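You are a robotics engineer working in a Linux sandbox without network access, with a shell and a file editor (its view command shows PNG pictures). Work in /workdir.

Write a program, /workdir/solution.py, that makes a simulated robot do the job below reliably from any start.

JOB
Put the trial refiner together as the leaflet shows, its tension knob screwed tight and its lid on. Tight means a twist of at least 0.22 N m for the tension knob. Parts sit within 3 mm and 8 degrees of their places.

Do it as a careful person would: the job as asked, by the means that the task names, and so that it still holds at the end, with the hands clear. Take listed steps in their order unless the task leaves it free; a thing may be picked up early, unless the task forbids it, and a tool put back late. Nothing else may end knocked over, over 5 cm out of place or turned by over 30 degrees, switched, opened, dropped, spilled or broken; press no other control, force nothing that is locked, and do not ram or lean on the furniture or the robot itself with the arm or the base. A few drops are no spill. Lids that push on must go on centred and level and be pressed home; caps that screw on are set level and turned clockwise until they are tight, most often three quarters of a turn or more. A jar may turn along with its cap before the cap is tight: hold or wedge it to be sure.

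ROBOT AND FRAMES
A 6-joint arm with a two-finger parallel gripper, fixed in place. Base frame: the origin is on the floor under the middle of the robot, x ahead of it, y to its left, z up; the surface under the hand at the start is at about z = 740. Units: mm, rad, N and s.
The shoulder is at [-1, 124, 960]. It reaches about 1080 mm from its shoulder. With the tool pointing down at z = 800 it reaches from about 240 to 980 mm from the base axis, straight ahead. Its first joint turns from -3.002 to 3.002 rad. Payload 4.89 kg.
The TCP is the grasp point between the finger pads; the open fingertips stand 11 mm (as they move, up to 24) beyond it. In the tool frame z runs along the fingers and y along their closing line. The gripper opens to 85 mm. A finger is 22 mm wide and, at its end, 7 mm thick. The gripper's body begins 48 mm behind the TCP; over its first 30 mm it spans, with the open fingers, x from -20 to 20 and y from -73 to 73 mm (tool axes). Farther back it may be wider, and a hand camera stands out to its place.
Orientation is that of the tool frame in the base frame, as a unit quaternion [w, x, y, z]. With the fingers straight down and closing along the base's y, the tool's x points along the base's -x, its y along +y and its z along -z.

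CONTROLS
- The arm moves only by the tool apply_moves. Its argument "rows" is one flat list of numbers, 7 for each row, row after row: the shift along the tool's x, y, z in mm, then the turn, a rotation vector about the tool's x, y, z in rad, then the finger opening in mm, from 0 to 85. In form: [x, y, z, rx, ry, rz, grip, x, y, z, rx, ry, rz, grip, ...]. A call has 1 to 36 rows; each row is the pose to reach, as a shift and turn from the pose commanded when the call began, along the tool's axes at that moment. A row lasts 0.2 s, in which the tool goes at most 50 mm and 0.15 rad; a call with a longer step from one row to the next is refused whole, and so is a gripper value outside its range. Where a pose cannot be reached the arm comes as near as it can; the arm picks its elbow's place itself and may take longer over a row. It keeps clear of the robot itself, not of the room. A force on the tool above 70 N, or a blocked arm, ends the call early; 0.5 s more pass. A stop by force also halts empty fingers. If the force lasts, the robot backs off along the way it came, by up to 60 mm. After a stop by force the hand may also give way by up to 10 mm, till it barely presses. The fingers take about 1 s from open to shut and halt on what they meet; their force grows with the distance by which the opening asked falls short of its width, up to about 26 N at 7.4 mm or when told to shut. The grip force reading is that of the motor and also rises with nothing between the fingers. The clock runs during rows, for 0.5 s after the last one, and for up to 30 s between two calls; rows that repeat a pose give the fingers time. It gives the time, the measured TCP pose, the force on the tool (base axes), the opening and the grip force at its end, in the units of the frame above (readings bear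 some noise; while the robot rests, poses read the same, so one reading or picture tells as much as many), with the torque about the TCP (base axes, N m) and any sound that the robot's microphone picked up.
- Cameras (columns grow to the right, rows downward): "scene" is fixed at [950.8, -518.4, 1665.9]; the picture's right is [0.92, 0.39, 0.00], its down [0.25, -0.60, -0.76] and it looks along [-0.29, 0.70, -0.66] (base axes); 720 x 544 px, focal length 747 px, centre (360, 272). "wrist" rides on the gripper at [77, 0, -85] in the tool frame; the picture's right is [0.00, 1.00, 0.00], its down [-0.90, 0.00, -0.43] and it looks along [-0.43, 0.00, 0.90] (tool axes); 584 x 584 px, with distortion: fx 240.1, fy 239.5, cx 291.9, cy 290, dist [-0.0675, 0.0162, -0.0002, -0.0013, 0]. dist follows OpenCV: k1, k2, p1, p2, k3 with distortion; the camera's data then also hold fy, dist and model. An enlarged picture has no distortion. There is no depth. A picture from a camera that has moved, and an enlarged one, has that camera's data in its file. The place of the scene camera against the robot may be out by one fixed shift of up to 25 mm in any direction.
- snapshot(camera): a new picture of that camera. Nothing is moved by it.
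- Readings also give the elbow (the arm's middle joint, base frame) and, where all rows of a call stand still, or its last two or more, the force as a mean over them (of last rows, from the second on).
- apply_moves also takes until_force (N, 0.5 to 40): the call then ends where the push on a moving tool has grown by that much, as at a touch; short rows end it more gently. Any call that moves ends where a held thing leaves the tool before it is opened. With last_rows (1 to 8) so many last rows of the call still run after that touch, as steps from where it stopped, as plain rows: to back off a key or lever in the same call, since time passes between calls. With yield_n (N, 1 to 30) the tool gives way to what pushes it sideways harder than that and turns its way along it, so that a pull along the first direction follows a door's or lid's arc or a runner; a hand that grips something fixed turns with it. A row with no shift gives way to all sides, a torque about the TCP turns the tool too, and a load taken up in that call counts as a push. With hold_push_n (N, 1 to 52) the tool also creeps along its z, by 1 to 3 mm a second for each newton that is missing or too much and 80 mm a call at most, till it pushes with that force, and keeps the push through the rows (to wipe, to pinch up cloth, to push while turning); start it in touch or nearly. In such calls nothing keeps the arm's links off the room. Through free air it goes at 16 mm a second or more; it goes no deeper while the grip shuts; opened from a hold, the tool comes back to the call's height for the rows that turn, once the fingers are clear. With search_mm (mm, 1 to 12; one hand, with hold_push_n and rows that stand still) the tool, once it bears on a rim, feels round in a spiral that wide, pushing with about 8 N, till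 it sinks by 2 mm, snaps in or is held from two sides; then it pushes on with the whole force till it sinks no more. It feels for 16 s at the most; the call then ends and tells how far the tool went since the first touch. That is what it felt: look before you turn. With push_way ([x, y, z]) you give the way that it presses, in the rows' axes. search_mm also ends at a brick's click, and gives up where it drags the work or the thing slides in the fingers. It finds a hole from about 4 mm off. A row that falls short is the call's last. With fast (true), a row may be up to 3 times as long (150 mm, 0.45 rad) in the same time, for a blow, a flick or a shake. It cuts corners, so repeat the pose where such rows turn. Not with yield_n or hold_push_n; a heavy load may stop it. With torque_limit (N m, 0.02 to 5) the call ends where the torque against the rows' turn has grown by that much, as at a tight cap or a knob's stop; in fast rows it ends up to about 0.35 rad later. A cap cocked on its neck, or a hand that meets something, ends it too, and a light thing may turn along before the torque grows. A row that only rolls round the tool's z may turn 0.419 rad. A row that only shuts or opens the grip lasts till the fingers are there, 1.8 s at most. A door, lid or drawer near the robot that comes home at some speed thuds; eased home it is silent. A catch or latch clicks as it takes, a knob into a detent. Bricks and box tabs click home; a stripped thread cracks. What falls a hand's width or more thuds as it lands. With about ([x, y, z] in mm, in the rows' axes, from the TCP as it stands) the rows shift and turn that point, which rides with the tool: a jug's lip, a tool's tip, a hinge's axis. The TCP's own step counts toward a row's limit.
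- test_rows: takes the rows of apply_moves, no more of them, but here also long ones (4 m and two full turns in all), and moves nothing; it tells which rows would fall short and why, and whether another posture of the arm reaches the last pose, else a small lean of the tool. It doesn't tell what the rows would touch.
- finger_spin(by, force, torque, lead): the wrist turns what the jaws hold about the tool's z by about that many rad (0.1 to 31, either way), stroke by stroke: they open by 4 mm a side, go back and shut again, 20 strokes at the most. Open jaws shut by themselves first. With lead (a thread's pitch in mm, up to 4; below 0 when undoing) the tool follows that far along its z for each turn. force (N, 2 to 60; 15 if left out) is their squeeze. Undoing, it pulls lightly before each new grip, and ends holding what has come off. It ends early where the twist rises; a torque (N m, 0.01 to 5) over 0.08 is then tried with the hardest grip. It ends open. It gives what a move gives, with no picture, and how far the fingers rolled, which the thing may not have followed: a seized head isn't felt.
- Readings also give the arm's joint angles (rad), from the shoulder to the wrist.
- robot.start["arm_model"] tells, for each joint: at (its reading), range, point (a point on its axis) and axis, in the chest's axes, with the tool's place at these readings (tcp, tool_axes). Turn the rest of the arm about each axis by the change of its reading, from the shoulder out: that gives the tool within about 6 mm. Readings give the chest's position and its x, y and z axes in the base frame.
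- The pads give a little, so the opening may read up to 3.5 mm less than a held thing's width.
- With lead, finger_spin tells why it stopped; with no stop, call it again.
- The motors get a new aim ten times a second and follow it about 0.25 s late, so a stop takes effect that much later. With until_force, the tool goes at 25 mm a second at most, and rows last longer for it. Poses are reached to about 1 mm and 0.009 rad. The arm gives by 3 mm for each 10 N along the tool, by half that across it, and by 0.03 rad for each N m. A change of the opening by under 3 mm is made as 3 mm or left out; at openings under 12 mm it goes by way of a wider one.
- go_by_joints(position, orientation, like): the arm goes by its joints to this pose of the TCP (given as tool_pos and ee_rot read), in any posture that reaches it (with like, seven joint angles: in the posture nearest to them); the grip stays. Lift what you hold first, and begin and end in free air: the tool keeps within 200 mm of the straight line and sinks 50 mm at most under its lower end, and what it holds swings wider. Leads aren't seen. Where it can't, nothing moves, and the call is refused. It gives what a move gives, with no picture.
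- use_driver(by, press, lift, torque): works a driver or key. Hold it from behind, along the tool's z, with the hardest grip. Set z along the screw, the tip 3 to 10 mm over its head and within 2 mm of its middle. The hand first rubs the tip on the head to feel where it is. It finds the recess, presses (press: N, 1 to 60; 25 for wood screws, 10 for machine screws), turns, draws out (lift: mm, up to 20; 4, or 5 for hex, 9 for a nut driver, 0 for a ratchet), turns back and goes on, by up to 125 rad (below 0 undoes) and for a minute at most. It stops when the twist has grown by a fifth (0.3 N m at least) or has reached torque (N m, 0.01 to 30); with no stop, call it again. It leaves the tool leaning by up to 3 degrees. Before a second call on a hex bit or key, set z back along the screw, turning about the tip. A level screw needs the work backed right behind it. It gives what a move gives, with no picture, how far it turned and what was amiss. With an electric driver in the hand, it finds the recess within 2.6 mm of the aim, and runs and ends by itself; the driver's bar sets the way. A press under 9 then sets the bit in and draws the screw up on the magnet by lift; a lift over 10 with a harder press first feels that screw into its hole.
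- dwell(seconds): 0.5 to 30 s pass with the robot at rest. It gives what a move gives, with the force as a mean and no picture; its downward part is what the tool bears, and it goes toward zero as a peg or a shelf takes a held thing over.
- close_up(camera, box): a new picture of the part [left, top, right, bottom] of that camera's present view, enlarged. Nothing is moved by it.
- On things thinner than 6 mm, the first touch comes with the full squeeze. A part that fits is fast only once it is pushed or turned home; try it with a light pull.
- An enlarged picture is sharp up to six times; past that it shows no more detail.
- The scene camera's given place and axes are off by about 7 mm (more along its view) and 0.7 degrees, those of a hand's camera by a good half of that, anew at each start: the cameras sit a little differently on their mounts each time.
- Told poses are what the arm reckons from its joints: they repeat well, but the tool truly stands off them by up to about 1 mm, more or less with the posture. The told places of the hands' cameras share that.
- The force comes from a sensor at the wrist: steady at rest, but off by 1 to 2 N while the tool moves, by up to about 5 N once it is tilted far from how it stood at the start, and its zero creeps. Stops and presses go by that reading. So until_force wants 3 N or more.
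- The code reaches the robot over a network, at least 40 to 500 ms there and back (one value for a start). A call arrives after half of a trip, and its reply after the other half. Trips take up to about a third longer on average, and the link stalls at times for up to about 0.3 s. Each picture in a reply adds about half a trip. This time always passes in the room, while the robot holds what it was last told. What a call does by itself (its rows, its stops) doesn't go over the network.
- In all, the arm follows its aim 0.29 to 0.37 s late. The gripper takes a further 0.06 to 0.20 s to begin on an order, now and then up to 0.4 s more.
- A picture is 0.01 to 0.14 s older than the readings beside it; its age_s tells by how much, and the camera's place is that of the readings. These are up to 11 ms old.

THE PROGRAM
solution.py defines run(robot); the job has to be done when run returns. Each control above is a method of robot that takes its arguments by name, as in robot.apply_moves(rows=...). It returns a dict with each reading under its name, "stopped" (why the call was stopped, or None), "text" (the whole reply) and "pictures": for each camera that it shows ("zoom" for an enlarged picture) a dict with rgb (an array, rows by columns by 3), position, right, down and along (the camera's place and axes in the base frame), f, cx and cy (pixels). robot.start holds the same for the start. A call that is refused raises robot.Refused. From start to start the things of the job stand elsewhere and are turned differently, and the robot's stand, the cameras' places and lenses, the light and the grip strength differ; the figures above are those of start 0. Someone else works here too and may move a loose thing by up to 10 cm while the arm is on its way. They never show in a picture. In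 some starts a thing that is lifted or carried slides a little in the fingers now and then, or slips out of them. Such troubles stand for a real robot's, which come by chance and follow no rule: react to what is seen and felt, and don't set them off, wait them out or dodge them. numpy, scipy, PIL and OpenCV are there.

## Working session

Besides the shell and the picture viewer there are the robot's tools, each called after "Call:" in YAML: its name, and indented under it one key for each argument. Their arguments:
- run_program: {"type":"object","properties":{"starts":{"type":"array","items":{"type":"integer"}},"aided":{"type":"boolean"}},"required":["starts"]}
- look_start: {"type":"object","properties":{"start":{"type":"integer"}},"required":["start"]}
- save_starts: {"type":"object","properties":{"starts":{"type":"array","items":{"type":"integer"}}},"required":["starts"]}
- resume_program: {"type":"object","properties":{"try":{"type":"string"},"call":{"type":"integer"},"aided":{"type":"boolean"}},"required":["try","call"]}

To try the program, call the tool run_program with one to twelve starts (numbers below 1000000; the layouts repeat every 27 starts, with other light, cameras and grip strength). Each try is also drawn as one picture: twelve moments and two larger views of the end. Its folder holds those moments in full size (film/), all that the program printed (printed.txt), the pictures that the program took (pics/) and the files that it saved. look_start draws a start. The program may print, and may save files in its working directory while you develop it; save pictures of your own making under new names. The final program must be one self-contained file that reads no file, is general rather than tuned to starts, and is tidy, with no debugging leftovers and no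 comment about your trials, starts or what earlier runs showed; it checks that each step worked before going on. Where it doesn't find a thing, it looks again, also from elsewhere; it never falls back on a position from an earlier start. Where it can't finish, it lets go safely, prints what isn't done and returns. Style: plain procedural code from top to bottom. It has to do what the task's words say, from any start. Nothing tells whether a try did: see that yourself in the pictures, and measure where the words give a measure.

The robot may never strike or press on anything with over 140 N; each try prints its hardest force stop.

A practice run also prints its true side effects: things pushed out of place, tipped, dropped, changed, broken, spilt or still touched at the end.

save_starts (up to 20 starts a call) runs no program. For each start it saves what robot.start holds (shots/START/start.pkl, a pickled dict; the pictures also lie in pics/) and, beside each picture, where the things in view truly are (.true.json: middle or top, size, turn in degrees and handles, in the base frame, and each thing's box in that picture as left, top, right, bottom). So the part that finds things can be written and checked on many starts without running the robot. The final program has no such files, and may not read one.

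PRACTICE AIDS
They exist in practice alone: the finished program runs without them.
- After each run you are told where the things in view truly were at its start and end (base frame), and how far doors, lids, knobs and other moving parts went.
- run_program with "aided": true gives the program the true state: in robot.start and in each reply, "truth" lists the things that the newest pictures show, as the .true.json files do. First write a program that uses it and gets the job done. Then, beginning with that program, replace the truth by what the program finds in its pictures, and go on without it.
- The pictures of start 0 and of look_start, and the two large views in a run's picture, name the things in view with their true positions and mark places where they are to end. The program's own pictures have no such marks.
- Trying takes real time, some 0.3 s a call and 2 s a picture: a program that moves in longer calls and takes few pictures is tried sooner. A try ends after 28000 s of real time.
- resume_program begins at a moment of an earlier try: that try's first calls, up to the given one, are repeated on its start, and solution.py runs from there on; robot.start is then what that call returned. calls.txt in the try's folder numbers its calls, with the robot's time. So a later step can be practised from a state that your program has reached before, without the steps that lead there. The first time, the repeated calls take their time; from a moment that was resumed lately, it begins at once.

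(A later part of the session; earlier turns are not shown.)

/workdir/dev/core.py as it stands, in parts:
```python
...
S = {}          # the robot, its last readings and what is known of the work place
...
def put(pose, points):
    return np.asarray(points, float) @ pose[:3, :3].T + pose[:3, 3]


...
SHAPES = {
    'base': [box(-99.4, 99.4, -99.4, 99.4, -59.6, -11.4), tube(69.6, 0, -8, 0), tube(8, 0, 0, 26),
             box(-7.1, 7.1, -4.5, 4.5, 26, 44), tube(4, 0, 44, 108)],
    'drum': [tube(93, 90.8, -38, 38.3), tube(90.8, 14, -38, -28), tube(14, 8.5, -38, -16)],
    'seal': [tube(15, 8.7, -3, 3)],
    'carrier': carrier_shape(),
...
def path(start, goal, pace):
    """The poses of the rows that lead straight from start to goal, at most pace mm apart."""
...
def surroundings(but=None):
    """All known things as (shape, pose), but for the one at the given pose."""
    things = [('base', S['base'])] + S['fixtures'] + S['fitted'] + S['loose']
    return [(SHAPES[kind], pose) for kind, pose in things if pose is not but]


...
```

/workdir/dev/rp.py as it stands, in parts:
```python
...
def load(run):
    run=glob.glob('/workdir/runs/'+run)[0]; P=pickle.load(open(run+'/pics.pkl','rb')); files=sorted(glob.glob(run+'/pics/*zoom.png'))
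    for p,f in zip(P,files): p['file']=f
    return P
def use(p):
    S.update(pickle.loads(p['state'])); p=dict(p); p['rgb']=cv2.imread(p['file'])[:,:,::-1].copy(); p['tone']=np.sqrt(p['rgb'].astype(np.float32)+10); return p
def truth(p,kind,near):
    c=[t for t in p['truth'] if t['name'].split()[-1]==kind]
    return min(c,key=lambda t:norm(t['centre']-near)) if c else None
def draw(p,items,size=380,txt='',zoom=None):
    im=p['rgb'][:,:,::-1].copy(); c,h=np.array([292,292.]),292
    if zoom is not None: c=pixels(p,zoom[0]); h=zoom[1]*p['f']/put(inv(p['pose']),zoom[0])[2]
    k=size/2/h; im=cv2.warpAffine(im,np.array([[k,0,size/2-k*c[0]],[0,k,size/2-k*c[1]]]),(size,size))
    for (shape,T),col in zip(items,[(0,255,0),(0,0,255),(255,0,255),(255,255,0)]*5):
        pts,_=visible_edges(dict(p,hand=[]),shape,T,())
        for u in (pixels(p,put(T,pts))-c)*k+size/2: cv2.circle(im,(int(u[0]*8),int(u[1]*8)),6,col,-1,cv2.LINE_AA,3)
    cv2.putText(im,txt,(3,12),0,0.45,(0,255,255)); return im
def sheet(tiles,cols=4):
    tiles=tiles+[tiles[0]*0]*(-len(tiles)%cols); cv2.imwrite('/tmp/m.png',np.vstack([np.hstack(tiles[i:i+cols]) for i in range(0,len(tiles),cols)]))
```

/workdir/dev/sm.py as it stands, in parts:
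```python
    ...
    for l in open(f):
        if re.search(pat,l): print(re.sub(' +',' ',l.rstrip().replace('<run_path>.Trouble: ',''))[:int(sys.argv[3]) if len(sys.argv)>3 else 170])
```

```bash
cd /workdir; for f in runs/028*/log.txt runs/029*/log.txt runs/023*/log.txt; do grep -q slipped $f && { echo == $f; grep -B3 -A2 "slipped" $f | sed 's/  */ /g; s/<run_path>.Trouble: //' | cut -c1-190; }; done | head -150
```

```text
== runs/028_start108/log.txt
 154 367 plan seats=1 cost 0.0 lean 0
 159 381 picked 29.6 29.6
 160 381 stop apply_moves stopped in row 5: the held thing left the tool [140.8, 810.8, 787.2] [0.6, 1.0, -0.2] 23.1
 160 382 TROUBLE it has slipped out of the fingers
 168 397 seal measured 0.91 err [0.9 1.5 2.2] dyaw -0 tilt 0/0 moved 7
 168 397 plan seats=1 cost 1.0 lean 12
== runs/028_start112/log.txt
 275 712 picked 24.2 24.2
 278 716 stop apply_moves stopped in row 6: the held thing left the tool [681.2, -379.5, 897.3] [-0.6, 0.3, 1.0] 0.0
 278 716 text heard: thud
 278 718 TROUBLE it has slipped out of the fingers
 285 732 block measured 0.76 err [-1.4 -0. 0.9] dyaw -1 tilt 0/0 moved 47
 285 732 plan seats=1 cost 0.6 lean 0
== runs/028_start117/log.txt
 151 416 picked 59.5 59.5
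 154 420 stop apply_moves stopped in row 14: the held thing left the tool [627.8, 333.9, 928.0] [1.2, 0.8, -1.1] 14.0
 154 420 text heard: thud
 154 424 TROUBLE it has slipped out of the fingers
 161 440 roller measured 0.55 err [1. 0.8 0.6] dyaw -0 tilt 90/91 moved 53
 161 440 plan seats=1 cost 2.4 lean 0
--
 210 579 picked 36.8 36.8
 212 582 stop apply_moves stopped in row 7: the held thing left the tool [298.5, 611.8, 972.4] [-0.6, 5.0, -0.8] 0.0
 212 582 text heard: thud
 212 585 TROUBLE it has slipped out of the fingers
 219 601 wiper measured 0.68 err [ 0.4 -0.1 -0.1] dyaw -0 tilt 81/81 moved 108
 219 601 plan seats=1 cost 3.0 lean 45
--
 271 737 plan seats=1 cost 0.4 lean 0
 276 751 picked 24.0 24.0
 277 751 stop apply_moves stopped in row 6: the held thing left the tool [792.5, 142.9, 793.3] [0.4, 1.0, 0.0] 0.0
 277 753 TROUBLE it has slipped out of the fingers
 284 768 block measured 0.73 err [ 0.8 -0.2 1.5] dyaw -0 tilt 0/0 moved 2
 284 768 plan seats=1 cost 0.4 lean 0
== runs/028_start122/log.txt
 71 162 picked 27.6 27.6
 75 171 in hand [0. 0. 0.] [0. 0. 0.] err [-0.1 -1. 1.2] dyaw -0 tilt 0/0
 77 173 stop apply_moves stopped in row 13: the held thing left the tool [447.8, 482.8, 923.6] [-0.3, 0.4, 0.5] 25.2
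 77 176 TROUBLE it has slipped out of the fingers
 84 190 seen seal 0.98 [-0.7 0.2 2.4] [-0.7 -2.5 0.1] | seat err [ 0.4 -0. -2.1] dyaw -0 tilt 0/5
 88 198 carrier measured 0.79 err [-0.1 -0.7 -0.6] dyaw -0 tilt 0/0 moved 2
--
 221 523 picked 24.0 24.0
 224 526 stop apply_moves stopped in row 6: the held thing left the tool [619.2, 279.1, 877.7] [0.1, 0.5, -0.3] 0.0
 224 526 text heard: thud
 224 528 TROUBLE it has slipped out of the fingers
 231 542 block measured 0.89 err [-0.3 -1.3 -0.3] dyaw -0 tilt 0/0 moved 47
 231 542 plan seats=1 cost 0.3 lean 0
== runs/028_start125/log.txt
 41 90 plan seats=1 cost 0.0 lean 0
 48 105 picked 3.9 3.9
 50 107 stop apply_moves stopped in row 4: the held thing left the tool [607.6, -252.6, 933.9] [1.1, -0.3, 0.4] 0.0
 50 109 TROUBLE it has slipped out of the fingers
 57 122 drum measured 0.62 err [-0.8 0.5 0.2] dyaw 0 tilt 0/0 moved 4
 57 122 plan seats=1 cost 0.0 lean 0
--
 72 165 stop apply_moves stopped in row 8: it sank and bears again, or is held from two sides [599.3, -533.0, 892.2] [1.6, 0.7, -3.4] 4.3
 72 168 pushed 82.2 {'search_mm': 3} [1.6, 0.7, -3.4]
 73 168 stop apply_moves stopped in row 13: the held thing left the tool [598.6, -533.8, 991.8] [0.8, 0.7, 0.7] 0.0
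 73 172 TROUBLE it has slipped out of the fingers
 80 186 seen drum NONE | seat err [-71.7 -75.3 37.1] dyaw -0 tilt 0/24
 80 186 NOT SEATED drum
== runs/029_start135/log.txt
 155 365 plan seats=1 cost 2.3 lean 1
 160 378 picked 60.0 60.0
 161 378 stop apply_moves stopped in row 6: the held thing left the tool [839.7, 146.5, 824.1] [-2.8, 2.0, 24.9] 3.5
 161 381 TROUBLE it has slipped out of the fingers
 168 396 roller measured 0.73 err [1.3 0.1 1.1] dyaw -0 tilt 91/7 moved 1
 168 396 plan seats=1 cost 2.4 lean 1
 173 409 picked 59.5 59.5
 176 414 stop apply_moves stopped in row 9: the held thing left the tool [706.7, 373.0, 962.5] [-0.1, -0.5, -0.5] 15.2
 176 414 text heard: thud
 176 416 TROUBLE it has slipped out of the fingers
 183 432 roller measured 0.78 err [ 0.7 -0.2 0.2] dyaw 1 tilt 90/161 moved 32
 183 432 plan seats=1 cost 3.0 lean 0
== runs/029_start141/log.txt
 125 331 picked 60.5 60.5
 128 337 stop apply_moves stopped in row 6: the held thing left the tool [667.1, 285.2, 991.0] [0.0, 0.4, 0.1] 10.5
 128 337 text heard: thud
 128 339 TROUBLE it has slipped out of the fingers
 135 354 roller measured 0.80 err [ 0.2 -0.4 0.2] dyaw -0 tilt 19/110 moved 91
 135 354 plan seats=1 cost 5.7 lean 56
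--
 259 692 plan seats=1 cost 2.6 lean 15
 264 705 picked 24.2 24.2
 266 707 stop apply_moves stopped in row 5: the held thing left the tool [954.2, 246.4, 911.2] [-0.1, 0.1, -1.0] 0.0
 266 710 TROUBLE it has slipped out of the fingers
 273 726 block measured 0.92 err [ 0.4 -0.7 -0.3] dyaw 0 tilt 0/180 moved 40
 273 726 plan seats=1 cost 2.6 lean 15
--
 323 856 collar measured 0.84 err [ 0.6 -0.8 -0.3] dyaw -0 tilt 0/0 moved 0
 323 856 plan seats=1 cost 0.0 lean 0
 328 870 picked 24.2 24.2
 331 880 TROUBLE it has slipped out of the fingers
 338 895 seen collar NONE | seat err [15. 73.5 75.7] dyaw 0 tilt 0/0
 338 895 NOT SEATED collar
== runs/029_start145/log.txt
 78 179 plan seats=1 cost 0.0 lean 0
 84 190 stop apply_moves stopped in row 4: the force on the tool passed its limit at 70 N (the readings are from after the stop) [10.4, 599.6, 769.2] [0.6, 0.0, 2.6] 29.7
 84 192 picked 29.7 29.7
 85 194 TROUBLE it has slipped out of the fingers
 92 207 seal measured 0.74 err [ 0.7 -1.2 -0.3] dyaw 0 tilt 0/0 moved 5
 92 207 plan seats=1 cost 0.0 lean 0
== runs/029_start149/log.txt
 71 173 picked 27.7 27.7
 74 178 stop apply_moves stopped in row 10: the held thing left the tool [270.4, 598.7, 969.9] [-0.4, -0.2, -0.1] 25.4
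 74 178 text heard: thud
 74 181 TROUBLE it has slipped out of the fingers
 81 195 seal measured 0.69 err [ 0.9 -0.9 -0.5] dyaw -0 tilt 0/0 moved 50
 81 195 plan seats=1 cost 0.0 lean 0
--
 316 780 collar measured 0.71 err [-0.6 -0.5 -0.5] dyaw -0 tilt 0/0 moved 0
 316 780 plan seats=1 cost 0.0 lean 0
 321 793 picked 26.1 26.1
 322 795 TROUBLE it has slipped out of the fingers
 329 810 collar measured 0.76 err [-1.1 -0.6 -0.5] dyaw 0 tilt 0/0 moved 0
 329 810 plan seats=1 cost 0.0 lean 0
== runs/029_start157/log.txt
 249 578 picked 36.7 36.7
 251 580 stop apply_moves stopped in row 8: the held thing left the tool [709.7, 548.8, 1014.5] [0.1, -1.6, -1.0] 0.0
 251 580 text heard: thud
 251 583 TROUBLE it has slipped out of the fingers
 261 601 wiper measured 0.83 err [-0. 0.5 0.3] dyaw -1 tilt 81/81 moved 41
 261 601 plan seats=0 cost 8.2 lean 15
== runs/029_start159/log.txt
 151 416 picked 59.9 59.9
 153 418 stop apply_moves stopped in row 6: the held thing left the tool [867.1, 328.1, 960.4] [0.3, 0.0, -0.2] 8.9
 153 418 text heard: thud
 153 421 TROUBLE it has slipped out of the fingers
 160 438 roller measured 0.64 err [0.9 0.1 1.4] dyaw -0 tilt 90/2 moved 5
 160 438 plan seats=1 cost 2.7 lean 0
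== runs/023_start93/log.txt
 98 221 carrier measured 0.76 err [ 0.5 -0.6 0.3] dyaw -1 tilt 0/0 moved 2
 98 221 plan seats=1 cost 1.2 lean 0
 104 233 stop apply_moves stopped in row 6: the held thing left the tool [670.6, 260.9, 800.2] [-0.3, 0.4, 0.3] 0.0
 104 235 TROUBLE the carrier has slipped out of the fingers
 109 245 carrier measured 0.78 err [0. 0.1 0.1] dyaw -1 tilt 0/0 moved 0
 109 245 plan seats=1 cost 1.2 lean 0
```

```bash
cd /workdir; sed 's/  */ /g; s/<run_path>.Trouble: //' runs/032_start167/log.txt | cut -c1-200 | sed -n '1,3p;38,110p'
```

```text
 22 37 stop apply_moves stopped in row 12: guard [497.2, 562.9, 834.0] [0.3, 0.6, 0.3] 0.0
 23 43 pushed 24.3 {} [-0.5, -0.3, 4.1]
 24 45 felt 0.0 mount [2.8 0.1 3.9]
 153 342 stop apply_moves stopped in row 2: guard [463.3, 533.3, 874.3] [0.1, -0.8, -0.5] 24.5
 153 343 lowered to 0.6
 159 357 pushed 70.3 {} [-2.6, -3.6, 16.8]
 160 359 pressed carrier
 167 373 seen carrier 0.90 [ 0.3 0.6 -0.1] [-0.1 0.1 -0.1] | seat err [ 0.4 -1.3 -0.2] dyaw -0 tilt 0/0
 172 384 roller measured 0.68 err [ 0.3 -0.6 -0.2] dyaw -1 tilt 90/0 moved 1
 172 384 plan seats=1 cost 2.7 lean 0
 177 397 picked 60.0
 183 409 in hand [0. 0. 0.] [0. 0. 0.] err [-0.5 0.4 -0.5] dyaw -1 tilt 90/0
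 184 409 follow -0.2 err [ 0. -1.3 -0.2] dyaw -0 tilt 0/0
 186 418 lowered to 10.1
 193 430 seen roller 0.75 [-1.4 -1. 0.6] [-0.4 -0.1 0.1] | seat err [ 2.1 0.3 -0.2] dyaw -1 tilt 90/7
 197 439 roller measured 0.65 err [ 0.1 -0.2 -0.2] dyaw -1 tilt 90/7 moved 7
 197 439 plan seats=1 cost 2.8 lean 0
 202 451 picked 59.5
 206 458 in hand [0. 0. 0.] [0. 0. 0.] err [ 1.1 -0.6 0. ] dyaw -1 tilt 90/8
 207 458 follow 1.7 err [ 0.5 -0.6 -0.2] dyaw -0 tilt 0/0
 209 467 lowered to 9.5
 217 483 seen roller 0.74 [-0.6 0.7 0.6] [ 0.9 -0.6 -0. ] | seat err [ 0.5 -1.2 -0.2] dyaw 1 tilt 90/7
 221 492 wiper measured 0.79 err [ 0.6 -0.4 -0. ] dyaw 40 tilt 93/93 moved 4
 221 492 plan seats=1 cost 5.5 lean 57
 227 506 picked 36.7
 231 511 text heard: thud
 232 515 TROUBLE FORCED DROP
 241 534 wiper measured 0.82 err [0.7 0.2 0. ] dyaw -1 tilt 81/81 moved 1
 241 534 plan seats=1 cost 4.9 lean 45
 246 545 stop apply_moves stopped in row 9: guard [661.1, 237.7, 773.5] [1.3, -1.0, -0.2] 47.3
 246 548 TROUBLE the fingers met something on the way to it
 255 564 wiper measured 0.84 err [0.7 0.3 0. ] dyaw -1 tilt 81/81 moved 0
 255 564 plan seats=1 cost 6.9 lean 45
 260 575 stop apply_moves stopped in row 10: guard [664.3, 238.8, 771.7] [1.2, 0.1, -0.8] 47.3
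 260 578 TROUBLE the fingers met something on the way to it
 269 593 wiper measured 0.85 err [0.7 0.1 0. ] dyaw -1 tilt 81/81 moved 0
 269 593 plan seats=1 cost 8.9 lean 45
 274 605 stop apply_moves stopped in row 10: guard [664.4, 238.7, 770.9] [1.3, -0.1, -0.4] 47.3
 274 608 TROUBLE the fingers met something on the way to it
 283 624 wiper measured 0.85 err [ 0.6 -0.1 0. ] dyaw -1 tilt 81/81 moved 0
 283 624 plan seats=1 cost 10.9 lean 45
 288 637 stop apply_moves stopped in row 10: guard [665.0, 239.0, 770.3] [1.5, -0.3, -0.6] 47.3
 288 640 TROUBLE the fingers met something on the way to it
 297 656 wiper measured 0.85 err [ 0.6 -0.1 0. ] dyaw -1 tilt 81/81 moved 0
 297 656 plan seats=1 cost 12.9 lean 45
 302 669 stop apply_moves stopped in row 10: guard [665.3, 239.0, 770.0] [1.2, -1.4, -0.3] 47.3
 302 672 TROUBLE the fingers met something on the way to it
 311 688 wiper measured 0.80 err [0.6 0.1 0. ] dyaw -1 tilt 81/81 moved 0
 311 688 plan seats=1 cost 14.9 lean 45
 316 700 stop apply_moves stopped in row 10: guard [665.2, 238.3, 769.8] [1.9, -0.9, -0.3] 47.3
 316 703 TROUBLE the fingers met something on the way to it
 325 719 wiper measured 0.83 err [0.7 0. 0. ] dyaw -1 tilt 81/81 moved 0
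 325 719 plan seats=1 cost 16.9 lean 45
 330 731 stop apply_moves stopped in row 10: guard [664.7, 238.0, 769.0] [1.9, -0.4, -0.5] 47.3
 330 734 TROUBLE the fingers met something on the way to it
 339 750 wiper measured 0.83 err [ 0.5 -0.1 0. ] dyaw -1 tilt 81/81 moved 0
 339 750 plan seats=1 cost 18.9 lean 45
 345 768 picked 37.2
 348 772 stop apply_moves stopped in row 9: the held thing left the tool [550.6, 358.9, 971.7] [0.9, -0.6, -0.6] 0.0
 348 772 text heard: thud
 348 775 TROUBLE it has slipped out of the fingers
 356 790 wiper measured 0.95 err [ 1. -1. 0.] dyaw -1 tilt 81/81 moved 72
 356 790 plan None
 356 790 TROUBLE there is no way to take it
 359 812 TROUBLE the wiper could not be found or fitted
 362 817 end; real 1146 s, cpu 116 s
```

```bash
cd /workdir; cat > /tmp/a.py <<'E'
import sys; sys.path.insert(0,'/workdir/dev')
from rp import *
P=load('032_start167')
T=[]
for p in P:
    if 232<p['n']<247 or 349<p['n']<357:
        q=use(p); print(p['n'],p['label'],[(t['name'],t['centre'],t['tilt']) for t in p['truth'] if 'wiper' in t['name']])
        T.append(draw(q,[(SHAPES[k],x) for k,x in S['loose'] if k=='wiper'],txt=str(p['n'])+p['label']))
        print([(k,x[:3,3]) for k,x in S['loose']])
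sheet(T,4)
E
python3 /tmp/a.py
```

```text
239 measure [('drum wiper', [697.0, 245.0, 746.0], 81), ('drum wiper', [674.0, 194.0, 746.0], 81)]
[('lid', array([413.21, 798.08, 753.84])), ('wiper', array([698.63, 244.85, 746.04])), ('collar', array([602.56, 203.85, 743.84])), ('block', array([787.24, 189.31, 746.84])), ('knob', array([201.82, 905.9 , 754.84])), ('spring', array([ 56.27, 750.3 , 752.84])), ('wiper', array([651.05, 383.87, 739.84]))]
241 measure [('drum wiper', [697.0, 245.0, 746.0], 81), ('drum wiper', [674.0, 194.0, 746.0], 81)]
[('lid', array([413.21, 798.08, 753.84])), ('wiper', array([698.63, 244.85, 746.04])), ('collar', array([601.63, 203.46, 743.84])), ('block', array([787.53, 188.31, 746.84])), ('knob', array([201.82, 905.9 , 754.84])), ('spring', array([ 56.27, 750.3 , 752.84])), ('wiper', array([651.05, 383.87, 739.84]))]
245 grasp [('drum wiper', [697.0, 245.0, 746.0], 81), ('drum wiper', [674.0, 194.0, 746.0], 81)]
[('lid', array([413.21, 798.08, 753.84])), ('wiper', array([697.65, 245.18, 746.04])), ('collar', array([601.63, 203.46, 743.84])), ('block', array([787.53, 188.31, 746.84])), ('knob', array([201.82, 905.9 , 754.84])), ('spring', array([ 56.27, 750.3 , 752.84])), ('wiper', array([651.05, 383.87, 739.84]))]
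354 measure [('drum wiper', [567.0, 442.0, 746.0], 81), ('drum wiper', [693.0, 195.0, 746.0], 81)]
[('lid', array([413.21, 798.08, 753.84])), ('collar', array([601.73, 203.17, 743.84])), ('block', array([787.53, 188.07, 746.84])), ('knob', array([201.82, 905.9 , 754.84])), ('spring', array([ 56.27, 750.3 , 752.84])), ('wiper', array([651.05, 383.87, 739.84])), ('wiper', array([564.2 , 368.78, 739.84]))]
356 measure [('drum wiper', [567.0, 442.0, 746.0], 81), ('drum wiper', [693.0, 195.0, 746.0], 81)]
[('lid', array([413.21, 798.08, 753.84])), ('collar', array([601.73, 203.17, 743.84])), ('block', array([787.53, 188.07, 746.84])), ('knob', array([201.82, 905.9 , 754.84])), ('spring', array([ 56.27, 750.3 , 752.84])), ('wiper', array([651.05, 383.87, 739.84])), ('wiper', array([564.2 , 368.78, 739.84]))]
```

View /tmp/m.png

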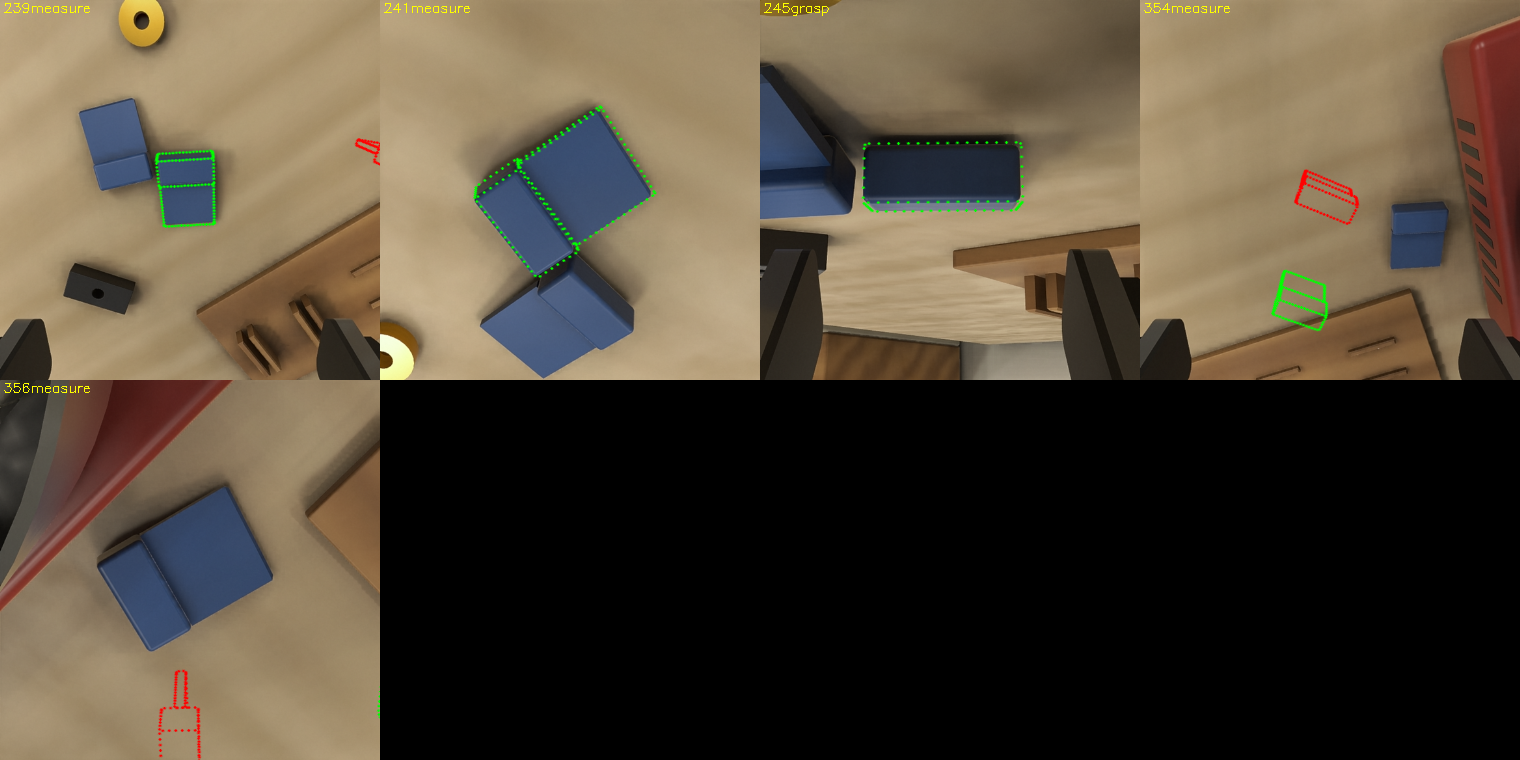

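```bash
cd /workdir; for f in runs/032*/log.txt; do echo == $f; grep -A7 "FORCED" $f | grep -E -A3 "^ *[0-9]+ +[0-9]+ (knob|block|spring) measured" | sed 's/  */ /g; s/<run_path>.Trouble: //' | cut -c1-150; done
```

```text
== runs/032_start163/log.txt
 321 794 spring measured None
 321 794 truth [([585.0, -326.0, 762.0], 0)] guess [ 587.8 -324.2 739.4]
 338 824 survey leaflet(626,-670) board(263,-671) lid(648,-340) collar(95,-791) knob(791,-399) spring(718,-471)
 342 840 spring measured 0.63 err [ 127.7 -145.6 -15.3] dyaw -0 tilt 89/0 moved 6
 342 840 plan None
 342 840 TROUBLE there is no way to take it
 349 860 spring measured 0.59 err [ 127.7 -145.5 -15.1] dyaw 0 tilt 88/0 moved 0
== runs/032_start164/log.txt
 332 774 block measured None
 332 774 truth [([226.0, -538.0, 752.0], 90)] guess [ 365.7 -674. 748.1]
 348 801 survey leaflet(764,-716) board(402,-673) lid(817,-347) collar(65,-630) block(225,-541) knob(880,-221) spring(829,-68)
 357 828 block measured 0.38 err [ 0.3 -3.5 -4.9] dyaw 0 tilt 0/90 moved 0
 357 828 plan seats=1 cost 0.7 lean 0
 362 838 TROUBLE it is not in the fingers, which read 14.0 mm
 380 882 block measured None
== runs/032_start165/log.txt
 319 736 spring measured 0.60 err [2.2 0.6 1.5] dyaw 0 tilt 90/90 moved 25
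 319 736 plan seats=1 cost 5.2 lean 45
 325 753 picked 16.9
 330 763 in hand [0. 0. 0.] [0. 0. 0.] err [1.2 0.1 1.1] dyaw 0 tilt 0/179
--
 386 887 knob measured 0.69 err [1.3 1.1 1. ] dyaw -3 tilt 90/90 moved 46
 386 887 plan seats=0 cost 8.1 lean 48
 392 903 picked 33.3
 398 915 stop apply_moves stopped in row 11: guard [564.3, -155.1, 771.0] [2.7, -1.7, -0.1] 33.3
--
 407 936 knob measured 0.93 err [1.5 0.4 0.5] dyaw -0 tilt 0/0 moved 2
 407 936 plan seats=1 cost 0.0 lean 0
== runs/032_start166/log.txt
 300 758 block measured None
 300 758 truth [([630.0, -558.0, 747.0], 0)] guess [ 670.7 -422.9 739.1]
 317 789 survey leaflet(1121,-140) board(860,-340) lid(895,183) collar(574,-433) block(631,-557) knob(822,392) spring(578,379)
 321 803 block measured 0.86 err [ 0.1 -0.1 -0.9] dyaw -0 tilt 0/0 moved 1
 321 803 plan seats=1 cost 0.5 lean 0
 326 815 picked 23.9
 331 826 in hand [0. 0. 0.] [0. 0. 0.] err [-0.2 1.1 -0.6] dyaw 0 tilt 0/1
--
 414 1027 knob measured None
 414 1027 truth [([245.0, -8.0, 14.0], 67)] guess [796.6 204.4 739.1]
 431 1059 survey leaflet(1121,-140) board(860,-340) lid(895,184) knob(826,-743)
 448 1112 knob measured None
 448 1112 truth [([245.0, -8.0, 14.0], 67)] guess [ 827. -743.7 755.6]
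 466 1148 survey leaflet(1121,-140) board(860,-340) lid(897,184) knob(784,-743)
 483 1202 knob measured None
== runs/032_start167/log.txt
== runs/032_start169/log.txt
 294 731 block measured None
 294 731 truth [([680.0, -328.0, 752.0], 90)] guess [ 677.8 -324.8 739.3]
 310 761 survey leaflet(1152,2) board(858,-294) lid(892,314) collar(813,-517) block(680,-325) knob(641,504) spring(757,360)
 325 805 block measured None
 325 805 truth [([680.0, -328.0, 752.0], 90)] guess [ 680.7 -325.9 746.3]
 343 840 survey leaflet(1152,2) board(858,-294) lid(893,309) collar(813,-517) block(573,-696) knob(641,504) spring(757,361)
 357 884 block measured None
== runs/032_start170/log.txt
 350 850 spring measured 0.63 err [-0. -1.5 -0.3] dyaw -0 tilt 0/0 moved 0
 350 850 plan seats=1 cost 0.9 lean 0
 355 863 picked 16.3
 360 873 in hand [0. 0. 0.] [0. 0. 0.] err [ 0.5 -1. -0.7] dyaw 0 tilt 1/0
--
 415 1000 knob measured 0.49 err [ 0.3 -1.6 -0.3] dyaw 4 tilt 180/180 moved 78
 415 1000 plan None
 415 1000 TROUBLE there is no way to take it
 422 1017 knob measured 0.54 err [ 0.2 -1.3 -0.3] dyaw 2 tilt 180/180 moved 0
 422 1017 plan None
 422 1017 TROUBLE there is no way to take it
 429 1034 knob measured 0.52 err [ 0.3 -1.3 -0.3] dyaw 2 tilt 180/180 moved 0
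== runs/032_start171/log.txt
 279 670 block measured 0.59 err [ 0. 0.1 -0.7] dyaw -1 tilt 0/180 moved 60
 279 670 plan seats=1 cost 7.8 lean 45
 284 683 picked 24.0
 289 692 in hand [0. 0. 0.] [0. 0. 0.] err [ 1. 0. -1.1] dyaw -1 tilt 1/180
--
 408 948 knob measured 0.51 err [-0.6 -0.6 -0.7] dyaw 2 tilt 180/180 moved 101
 408 948 plan None
 408 948 TROUBLE there is no way to take it
 415 965 knob measured 0.50 err [ 0.1 -0.2 -0.7] dyaw -4 tilt 180/180 moved 0
 415 965 plan None
 415 965 TROUBLE there is no way to take it
 422 981 knob measured 0.50 err [-0. -0.5 -0.7] dyaw -4 tilt 180/180 moved 0
== runs/032_start174/log.txt
 351 818 block measured 0.58 err [ 0.1 -0.6 -1. ] dyaw -0 tilt 0/180 moved 123
 351 818 plan seats=1 cost 0.6 lean 0
 356 828 picked 23.9
 361 838 in hand [0. 0. 0.] [0. 0. 0.] err [ 0.6 -0.3 -0.5] dyaw 0 tilt 0/180
--
 447 1029 knob measured None
 447 1029 truth [([640.0, 686.0, 755.0], 180)] guess [364.8 647.5 739. ]
 465 1060 survey leaflet(934,681) board(849,366) lid(530,765) knob(642,687)
 469 1078 knob measured 0.57 err [ 1.4 -0.5 -1. ] dyaw 1 tilt 180/180 moved 2
 469 1078 plan None
 469 1078 TROUBLE there is no way to take it
 476 1094 knob measured 0.60 err [ 1.3 -0.4 -1. ] dyaw 0 tilt 180/180 moved 0
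== runs/032_start175/log.txt
 325 744 spring measured 0.50 err [-0.2 -0.8 -0. ] dyaw -0 tilt 90/90 moved 30
 325 744 plan seats=1 cost 5.3 lean 45
 330 757 picked 16.8
 335 767 in hand [0. 0. 0.] [0. 0. 0.] err [-0.2 -0.8 -0.4] dyaw 0 tilt 0/180
--
 411 934 knob measured None
 411 934 truth [([340.0, 688.0, 755.0], 180)] guess [152.1 770.8 739. ]
 428 964 survey leaflet(824,709) board(801,326) lid(486,717) knob(340,688)
 432 984 knob measured 0.52 err [-0. -0.1 -1. ] dyaw 0 tilt 180/180 moved 0
 432 984 plan None
 432 984 TROUBLE there is no way to take it
 439 1000 knob measured 0.52 err [-0.1 -0.1 -1. ] dyaw 0 tilt 180/180 moved 0
```

```bash
cd /workdir; cat > /tmp/a.py <<'E'
import sys; sys.path.insert(0,'/workdir/dev')
from rp import *
T=[]
for run,lo,hi,kind in (('032_start165',378,392,'knob'),('032_start170',408,416,'knob'),('032_start169',286,295,'block'),('032_start163',314,322,'spring')):
  P=load(run)
  for i,p in enumerate(P):
    if lo<p['n']<hi:
        q=use(p); t=truth(p,kind,np.zeros(3)); print(run,p['n'],p['label'],t and (t['centre'],t['tilt'],t['yaw']), 'tool y', p['tool'][:3,1],'z',p['tool'][:3,2])
        if t: T.append(draw(q,[(SHAPES[k],x) for k,x in S['loose'] if k==kind and norm(x[:3,3]-t['centre'])<5],txt=str(p['n'])+p['label'],zoom=(np.array(t['centre']),45)))
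        print([x[:3,:3].T.ravel() for k,x in S['loose'] if k==kind])
sheet(T,4)
E
python3 /tmp/a.py
```

```text
032_start165 384 measure ([730.0, -100.0, 756.0], 90, -121.0) tool y [0.29 0.96 0.  ] z [-0.  0. -1.]
[array([1., 0., 0., 0., 1., 0., 0., 0., 1.])]
032_start165 386 measure ([730.0, -100.0, 756.0], 90, -121.0) tool y [ 0.64 -0.77 -0.  ] z [ 0.  0. -1.]
[array([1., 0., 0., 0., 1., 0., 0., 0., 1.])]
032_start165 390 grasp ([730.0, -100.0, 756.0], 90, -121.0) tool y [0.38 0.83 0.42] z [-0.48  0.56 -0.67]
[array([-0.  ,  0.  , -1.  ,  0.51,  0.86,  0.  ,  0.86, -0.51, -0.  ])]
032_start170 412 measure ([876.0, -296.0, 755.0], 180, 163.0) tool y [0.41 0.91 0.  ] z [-0.  0. -1.]
[array([1., 0., 0., 0., 1., 0., 0., 0., 1.])]
032_start170 415 measure ([876.0, -296.0, 755.0], 180, 163.0) tool y [ 0.51 -0.86 -0.  ] z [-0.  0. -1.]
[array([1., 0., 0., 0., 1., 0., 0., 0., 1.])]
032_start169 287 measure ([680.0, -328.0, 752.0], 90, -91.0) tool y [-0.99  0.15 -0.  ] z [ 0.  0. -1.]
[array([1., 0., 0., 0., 1., 0., 0., 0., 1.])]
032_start169 289 measure ([680.0, -328.0, 752.0], 90, -91.0) tool y [ 0.62  0.78 -0.  ] z [-0. -0. -1.]
[array([1., 0., 0., 0., 1., 0., 0., 0., 1.])]
032_start169 291 measure ([680.0, -328.0, 752.0], 90, -91.0) tool y [ 0.36 -0.93  0.  ] z [-0. -0. -1.]
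[array([1., 0., 0., 0., 1., 0., 0., 0., 1.])]
032_start169 294 measure ([680.0, -328.0, 752.0], 90, -91.0) tool y [-0.99  0.16 -0.01] z [ 0.01 -0.   -1.  ]
[array([1., 0., 0., 0., 1., 0., 0., 0., 1.])]
032_start163 316 measure ([585.0, -326.0, 762.0], 0, -101.0) tool y [ 0.7   0.72 -0.  ] z [-0. -0. -1.]
[array([1., 0., 0., 0., 1., 0., 0., 0., 1.])]
032_start163 318 measure ([585.0, -326.0, 762.0], 0, -101.0) tool y [-0.97  0.24 -0.  ] z [ 0. -0. -1.]
[array([1., 0., 0., 0., 1., 0., 0., 0., 1.])]
032_start163 321 measure ([585.0, -326.0, 762.0], 0, -101.0) tool y [ 0.27 -0.96  0.  ] z [-0. -0. -1.]
[array([1., 0., 0., 0., 1., 0., 0., 0., 1.])]
```

View /tmp/m.png

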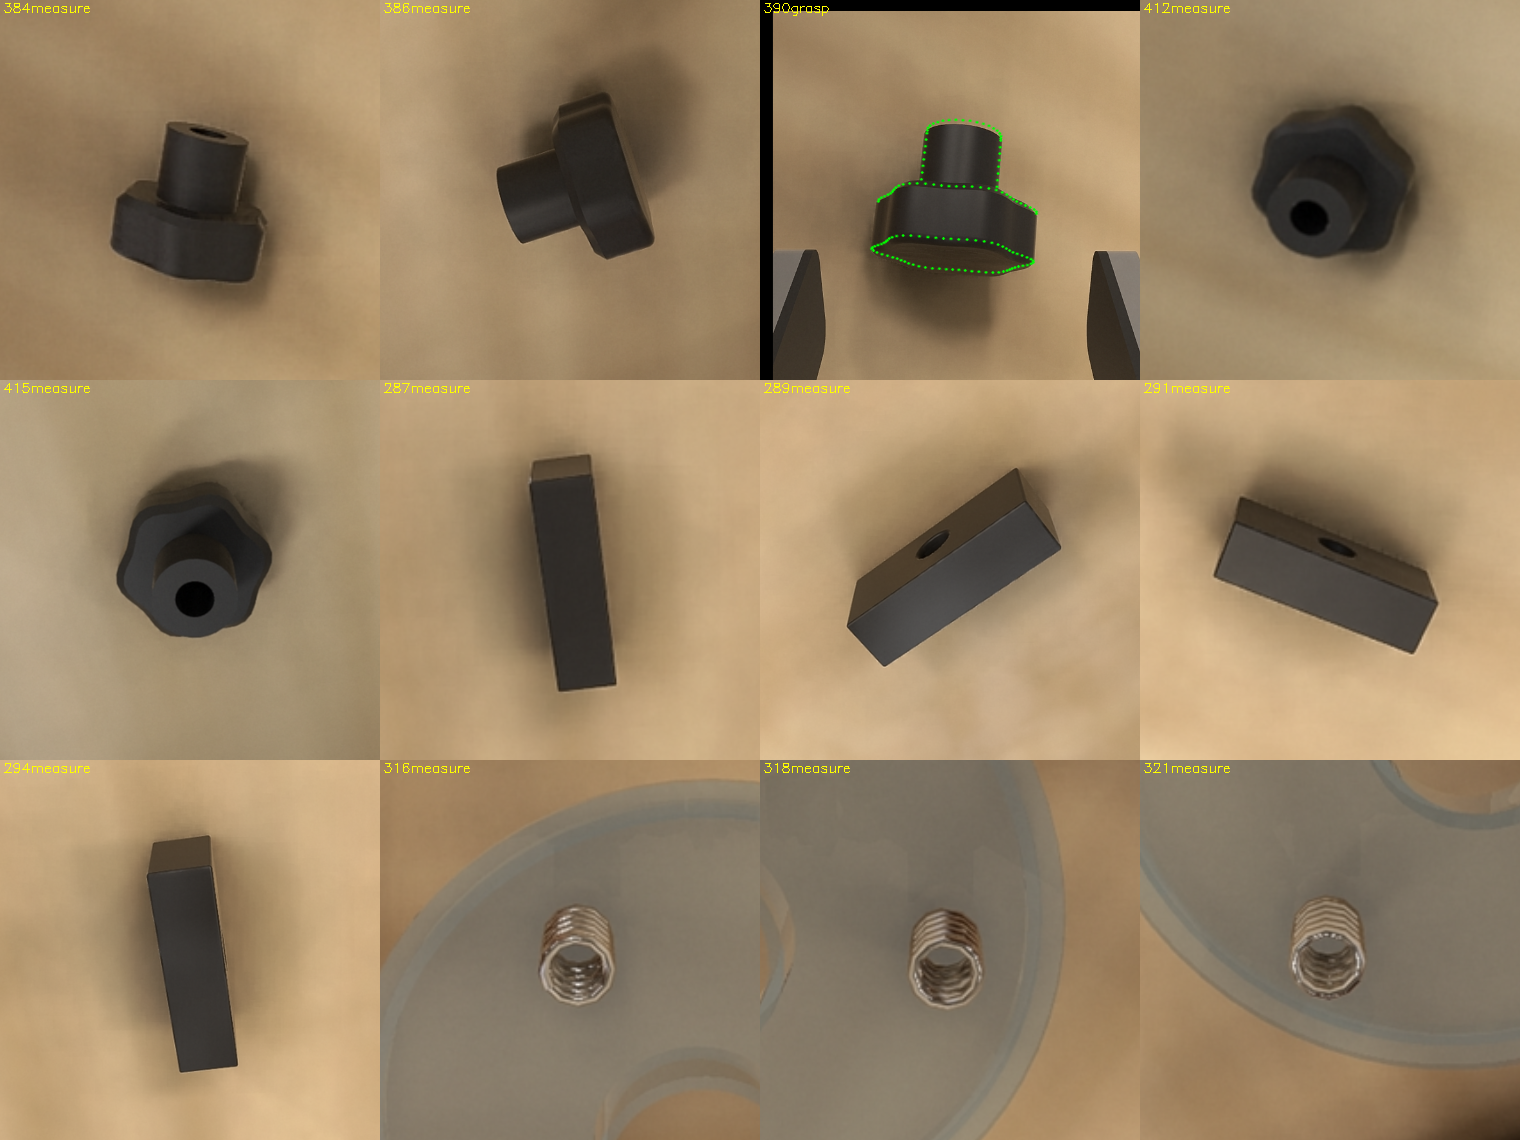

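```bash
cd /workdir; cp dev/p5_task.py dev/p5_v4.py; cp dev/core.py dev/core_v4.py; cat > /tmp/a.py <<'E'
import sys; sys.path.insert(0,'/workdir/dev')
from rp import *
T=[]
P=load('032_start163')
for i,p in enumerate(P):
    if 338<p['n']<343:
        q=use(p)
        T.append(draw(q,[(SHAPES[k],x) for k,x in S['loose']+S['fixtures'] if k in('spring','leaflet')],txt=str(p['n'])+p['label']))
        print([put(inv(S['fixtures'][0][1]),x[:3,3]) for k,x in S['loose'] if k=='spring'])
P=load('032_start166')
for i,p in enumerate(P):
    if 431<p['n']<436:
        q=use(p)
        T.append(draw(q,[(SHAPES[k],x) for k,x in S['loose']+S['fixtures'] if k in('knob','leaflet')],txt=str(p['n'])+p['label']))
sheet(T,4)
E
python3 /tmp/a.py
```

```text
[array([-203.15, -148.64,   -6.37])]
[array([-203.15, -148.64,   -6.37])]
```

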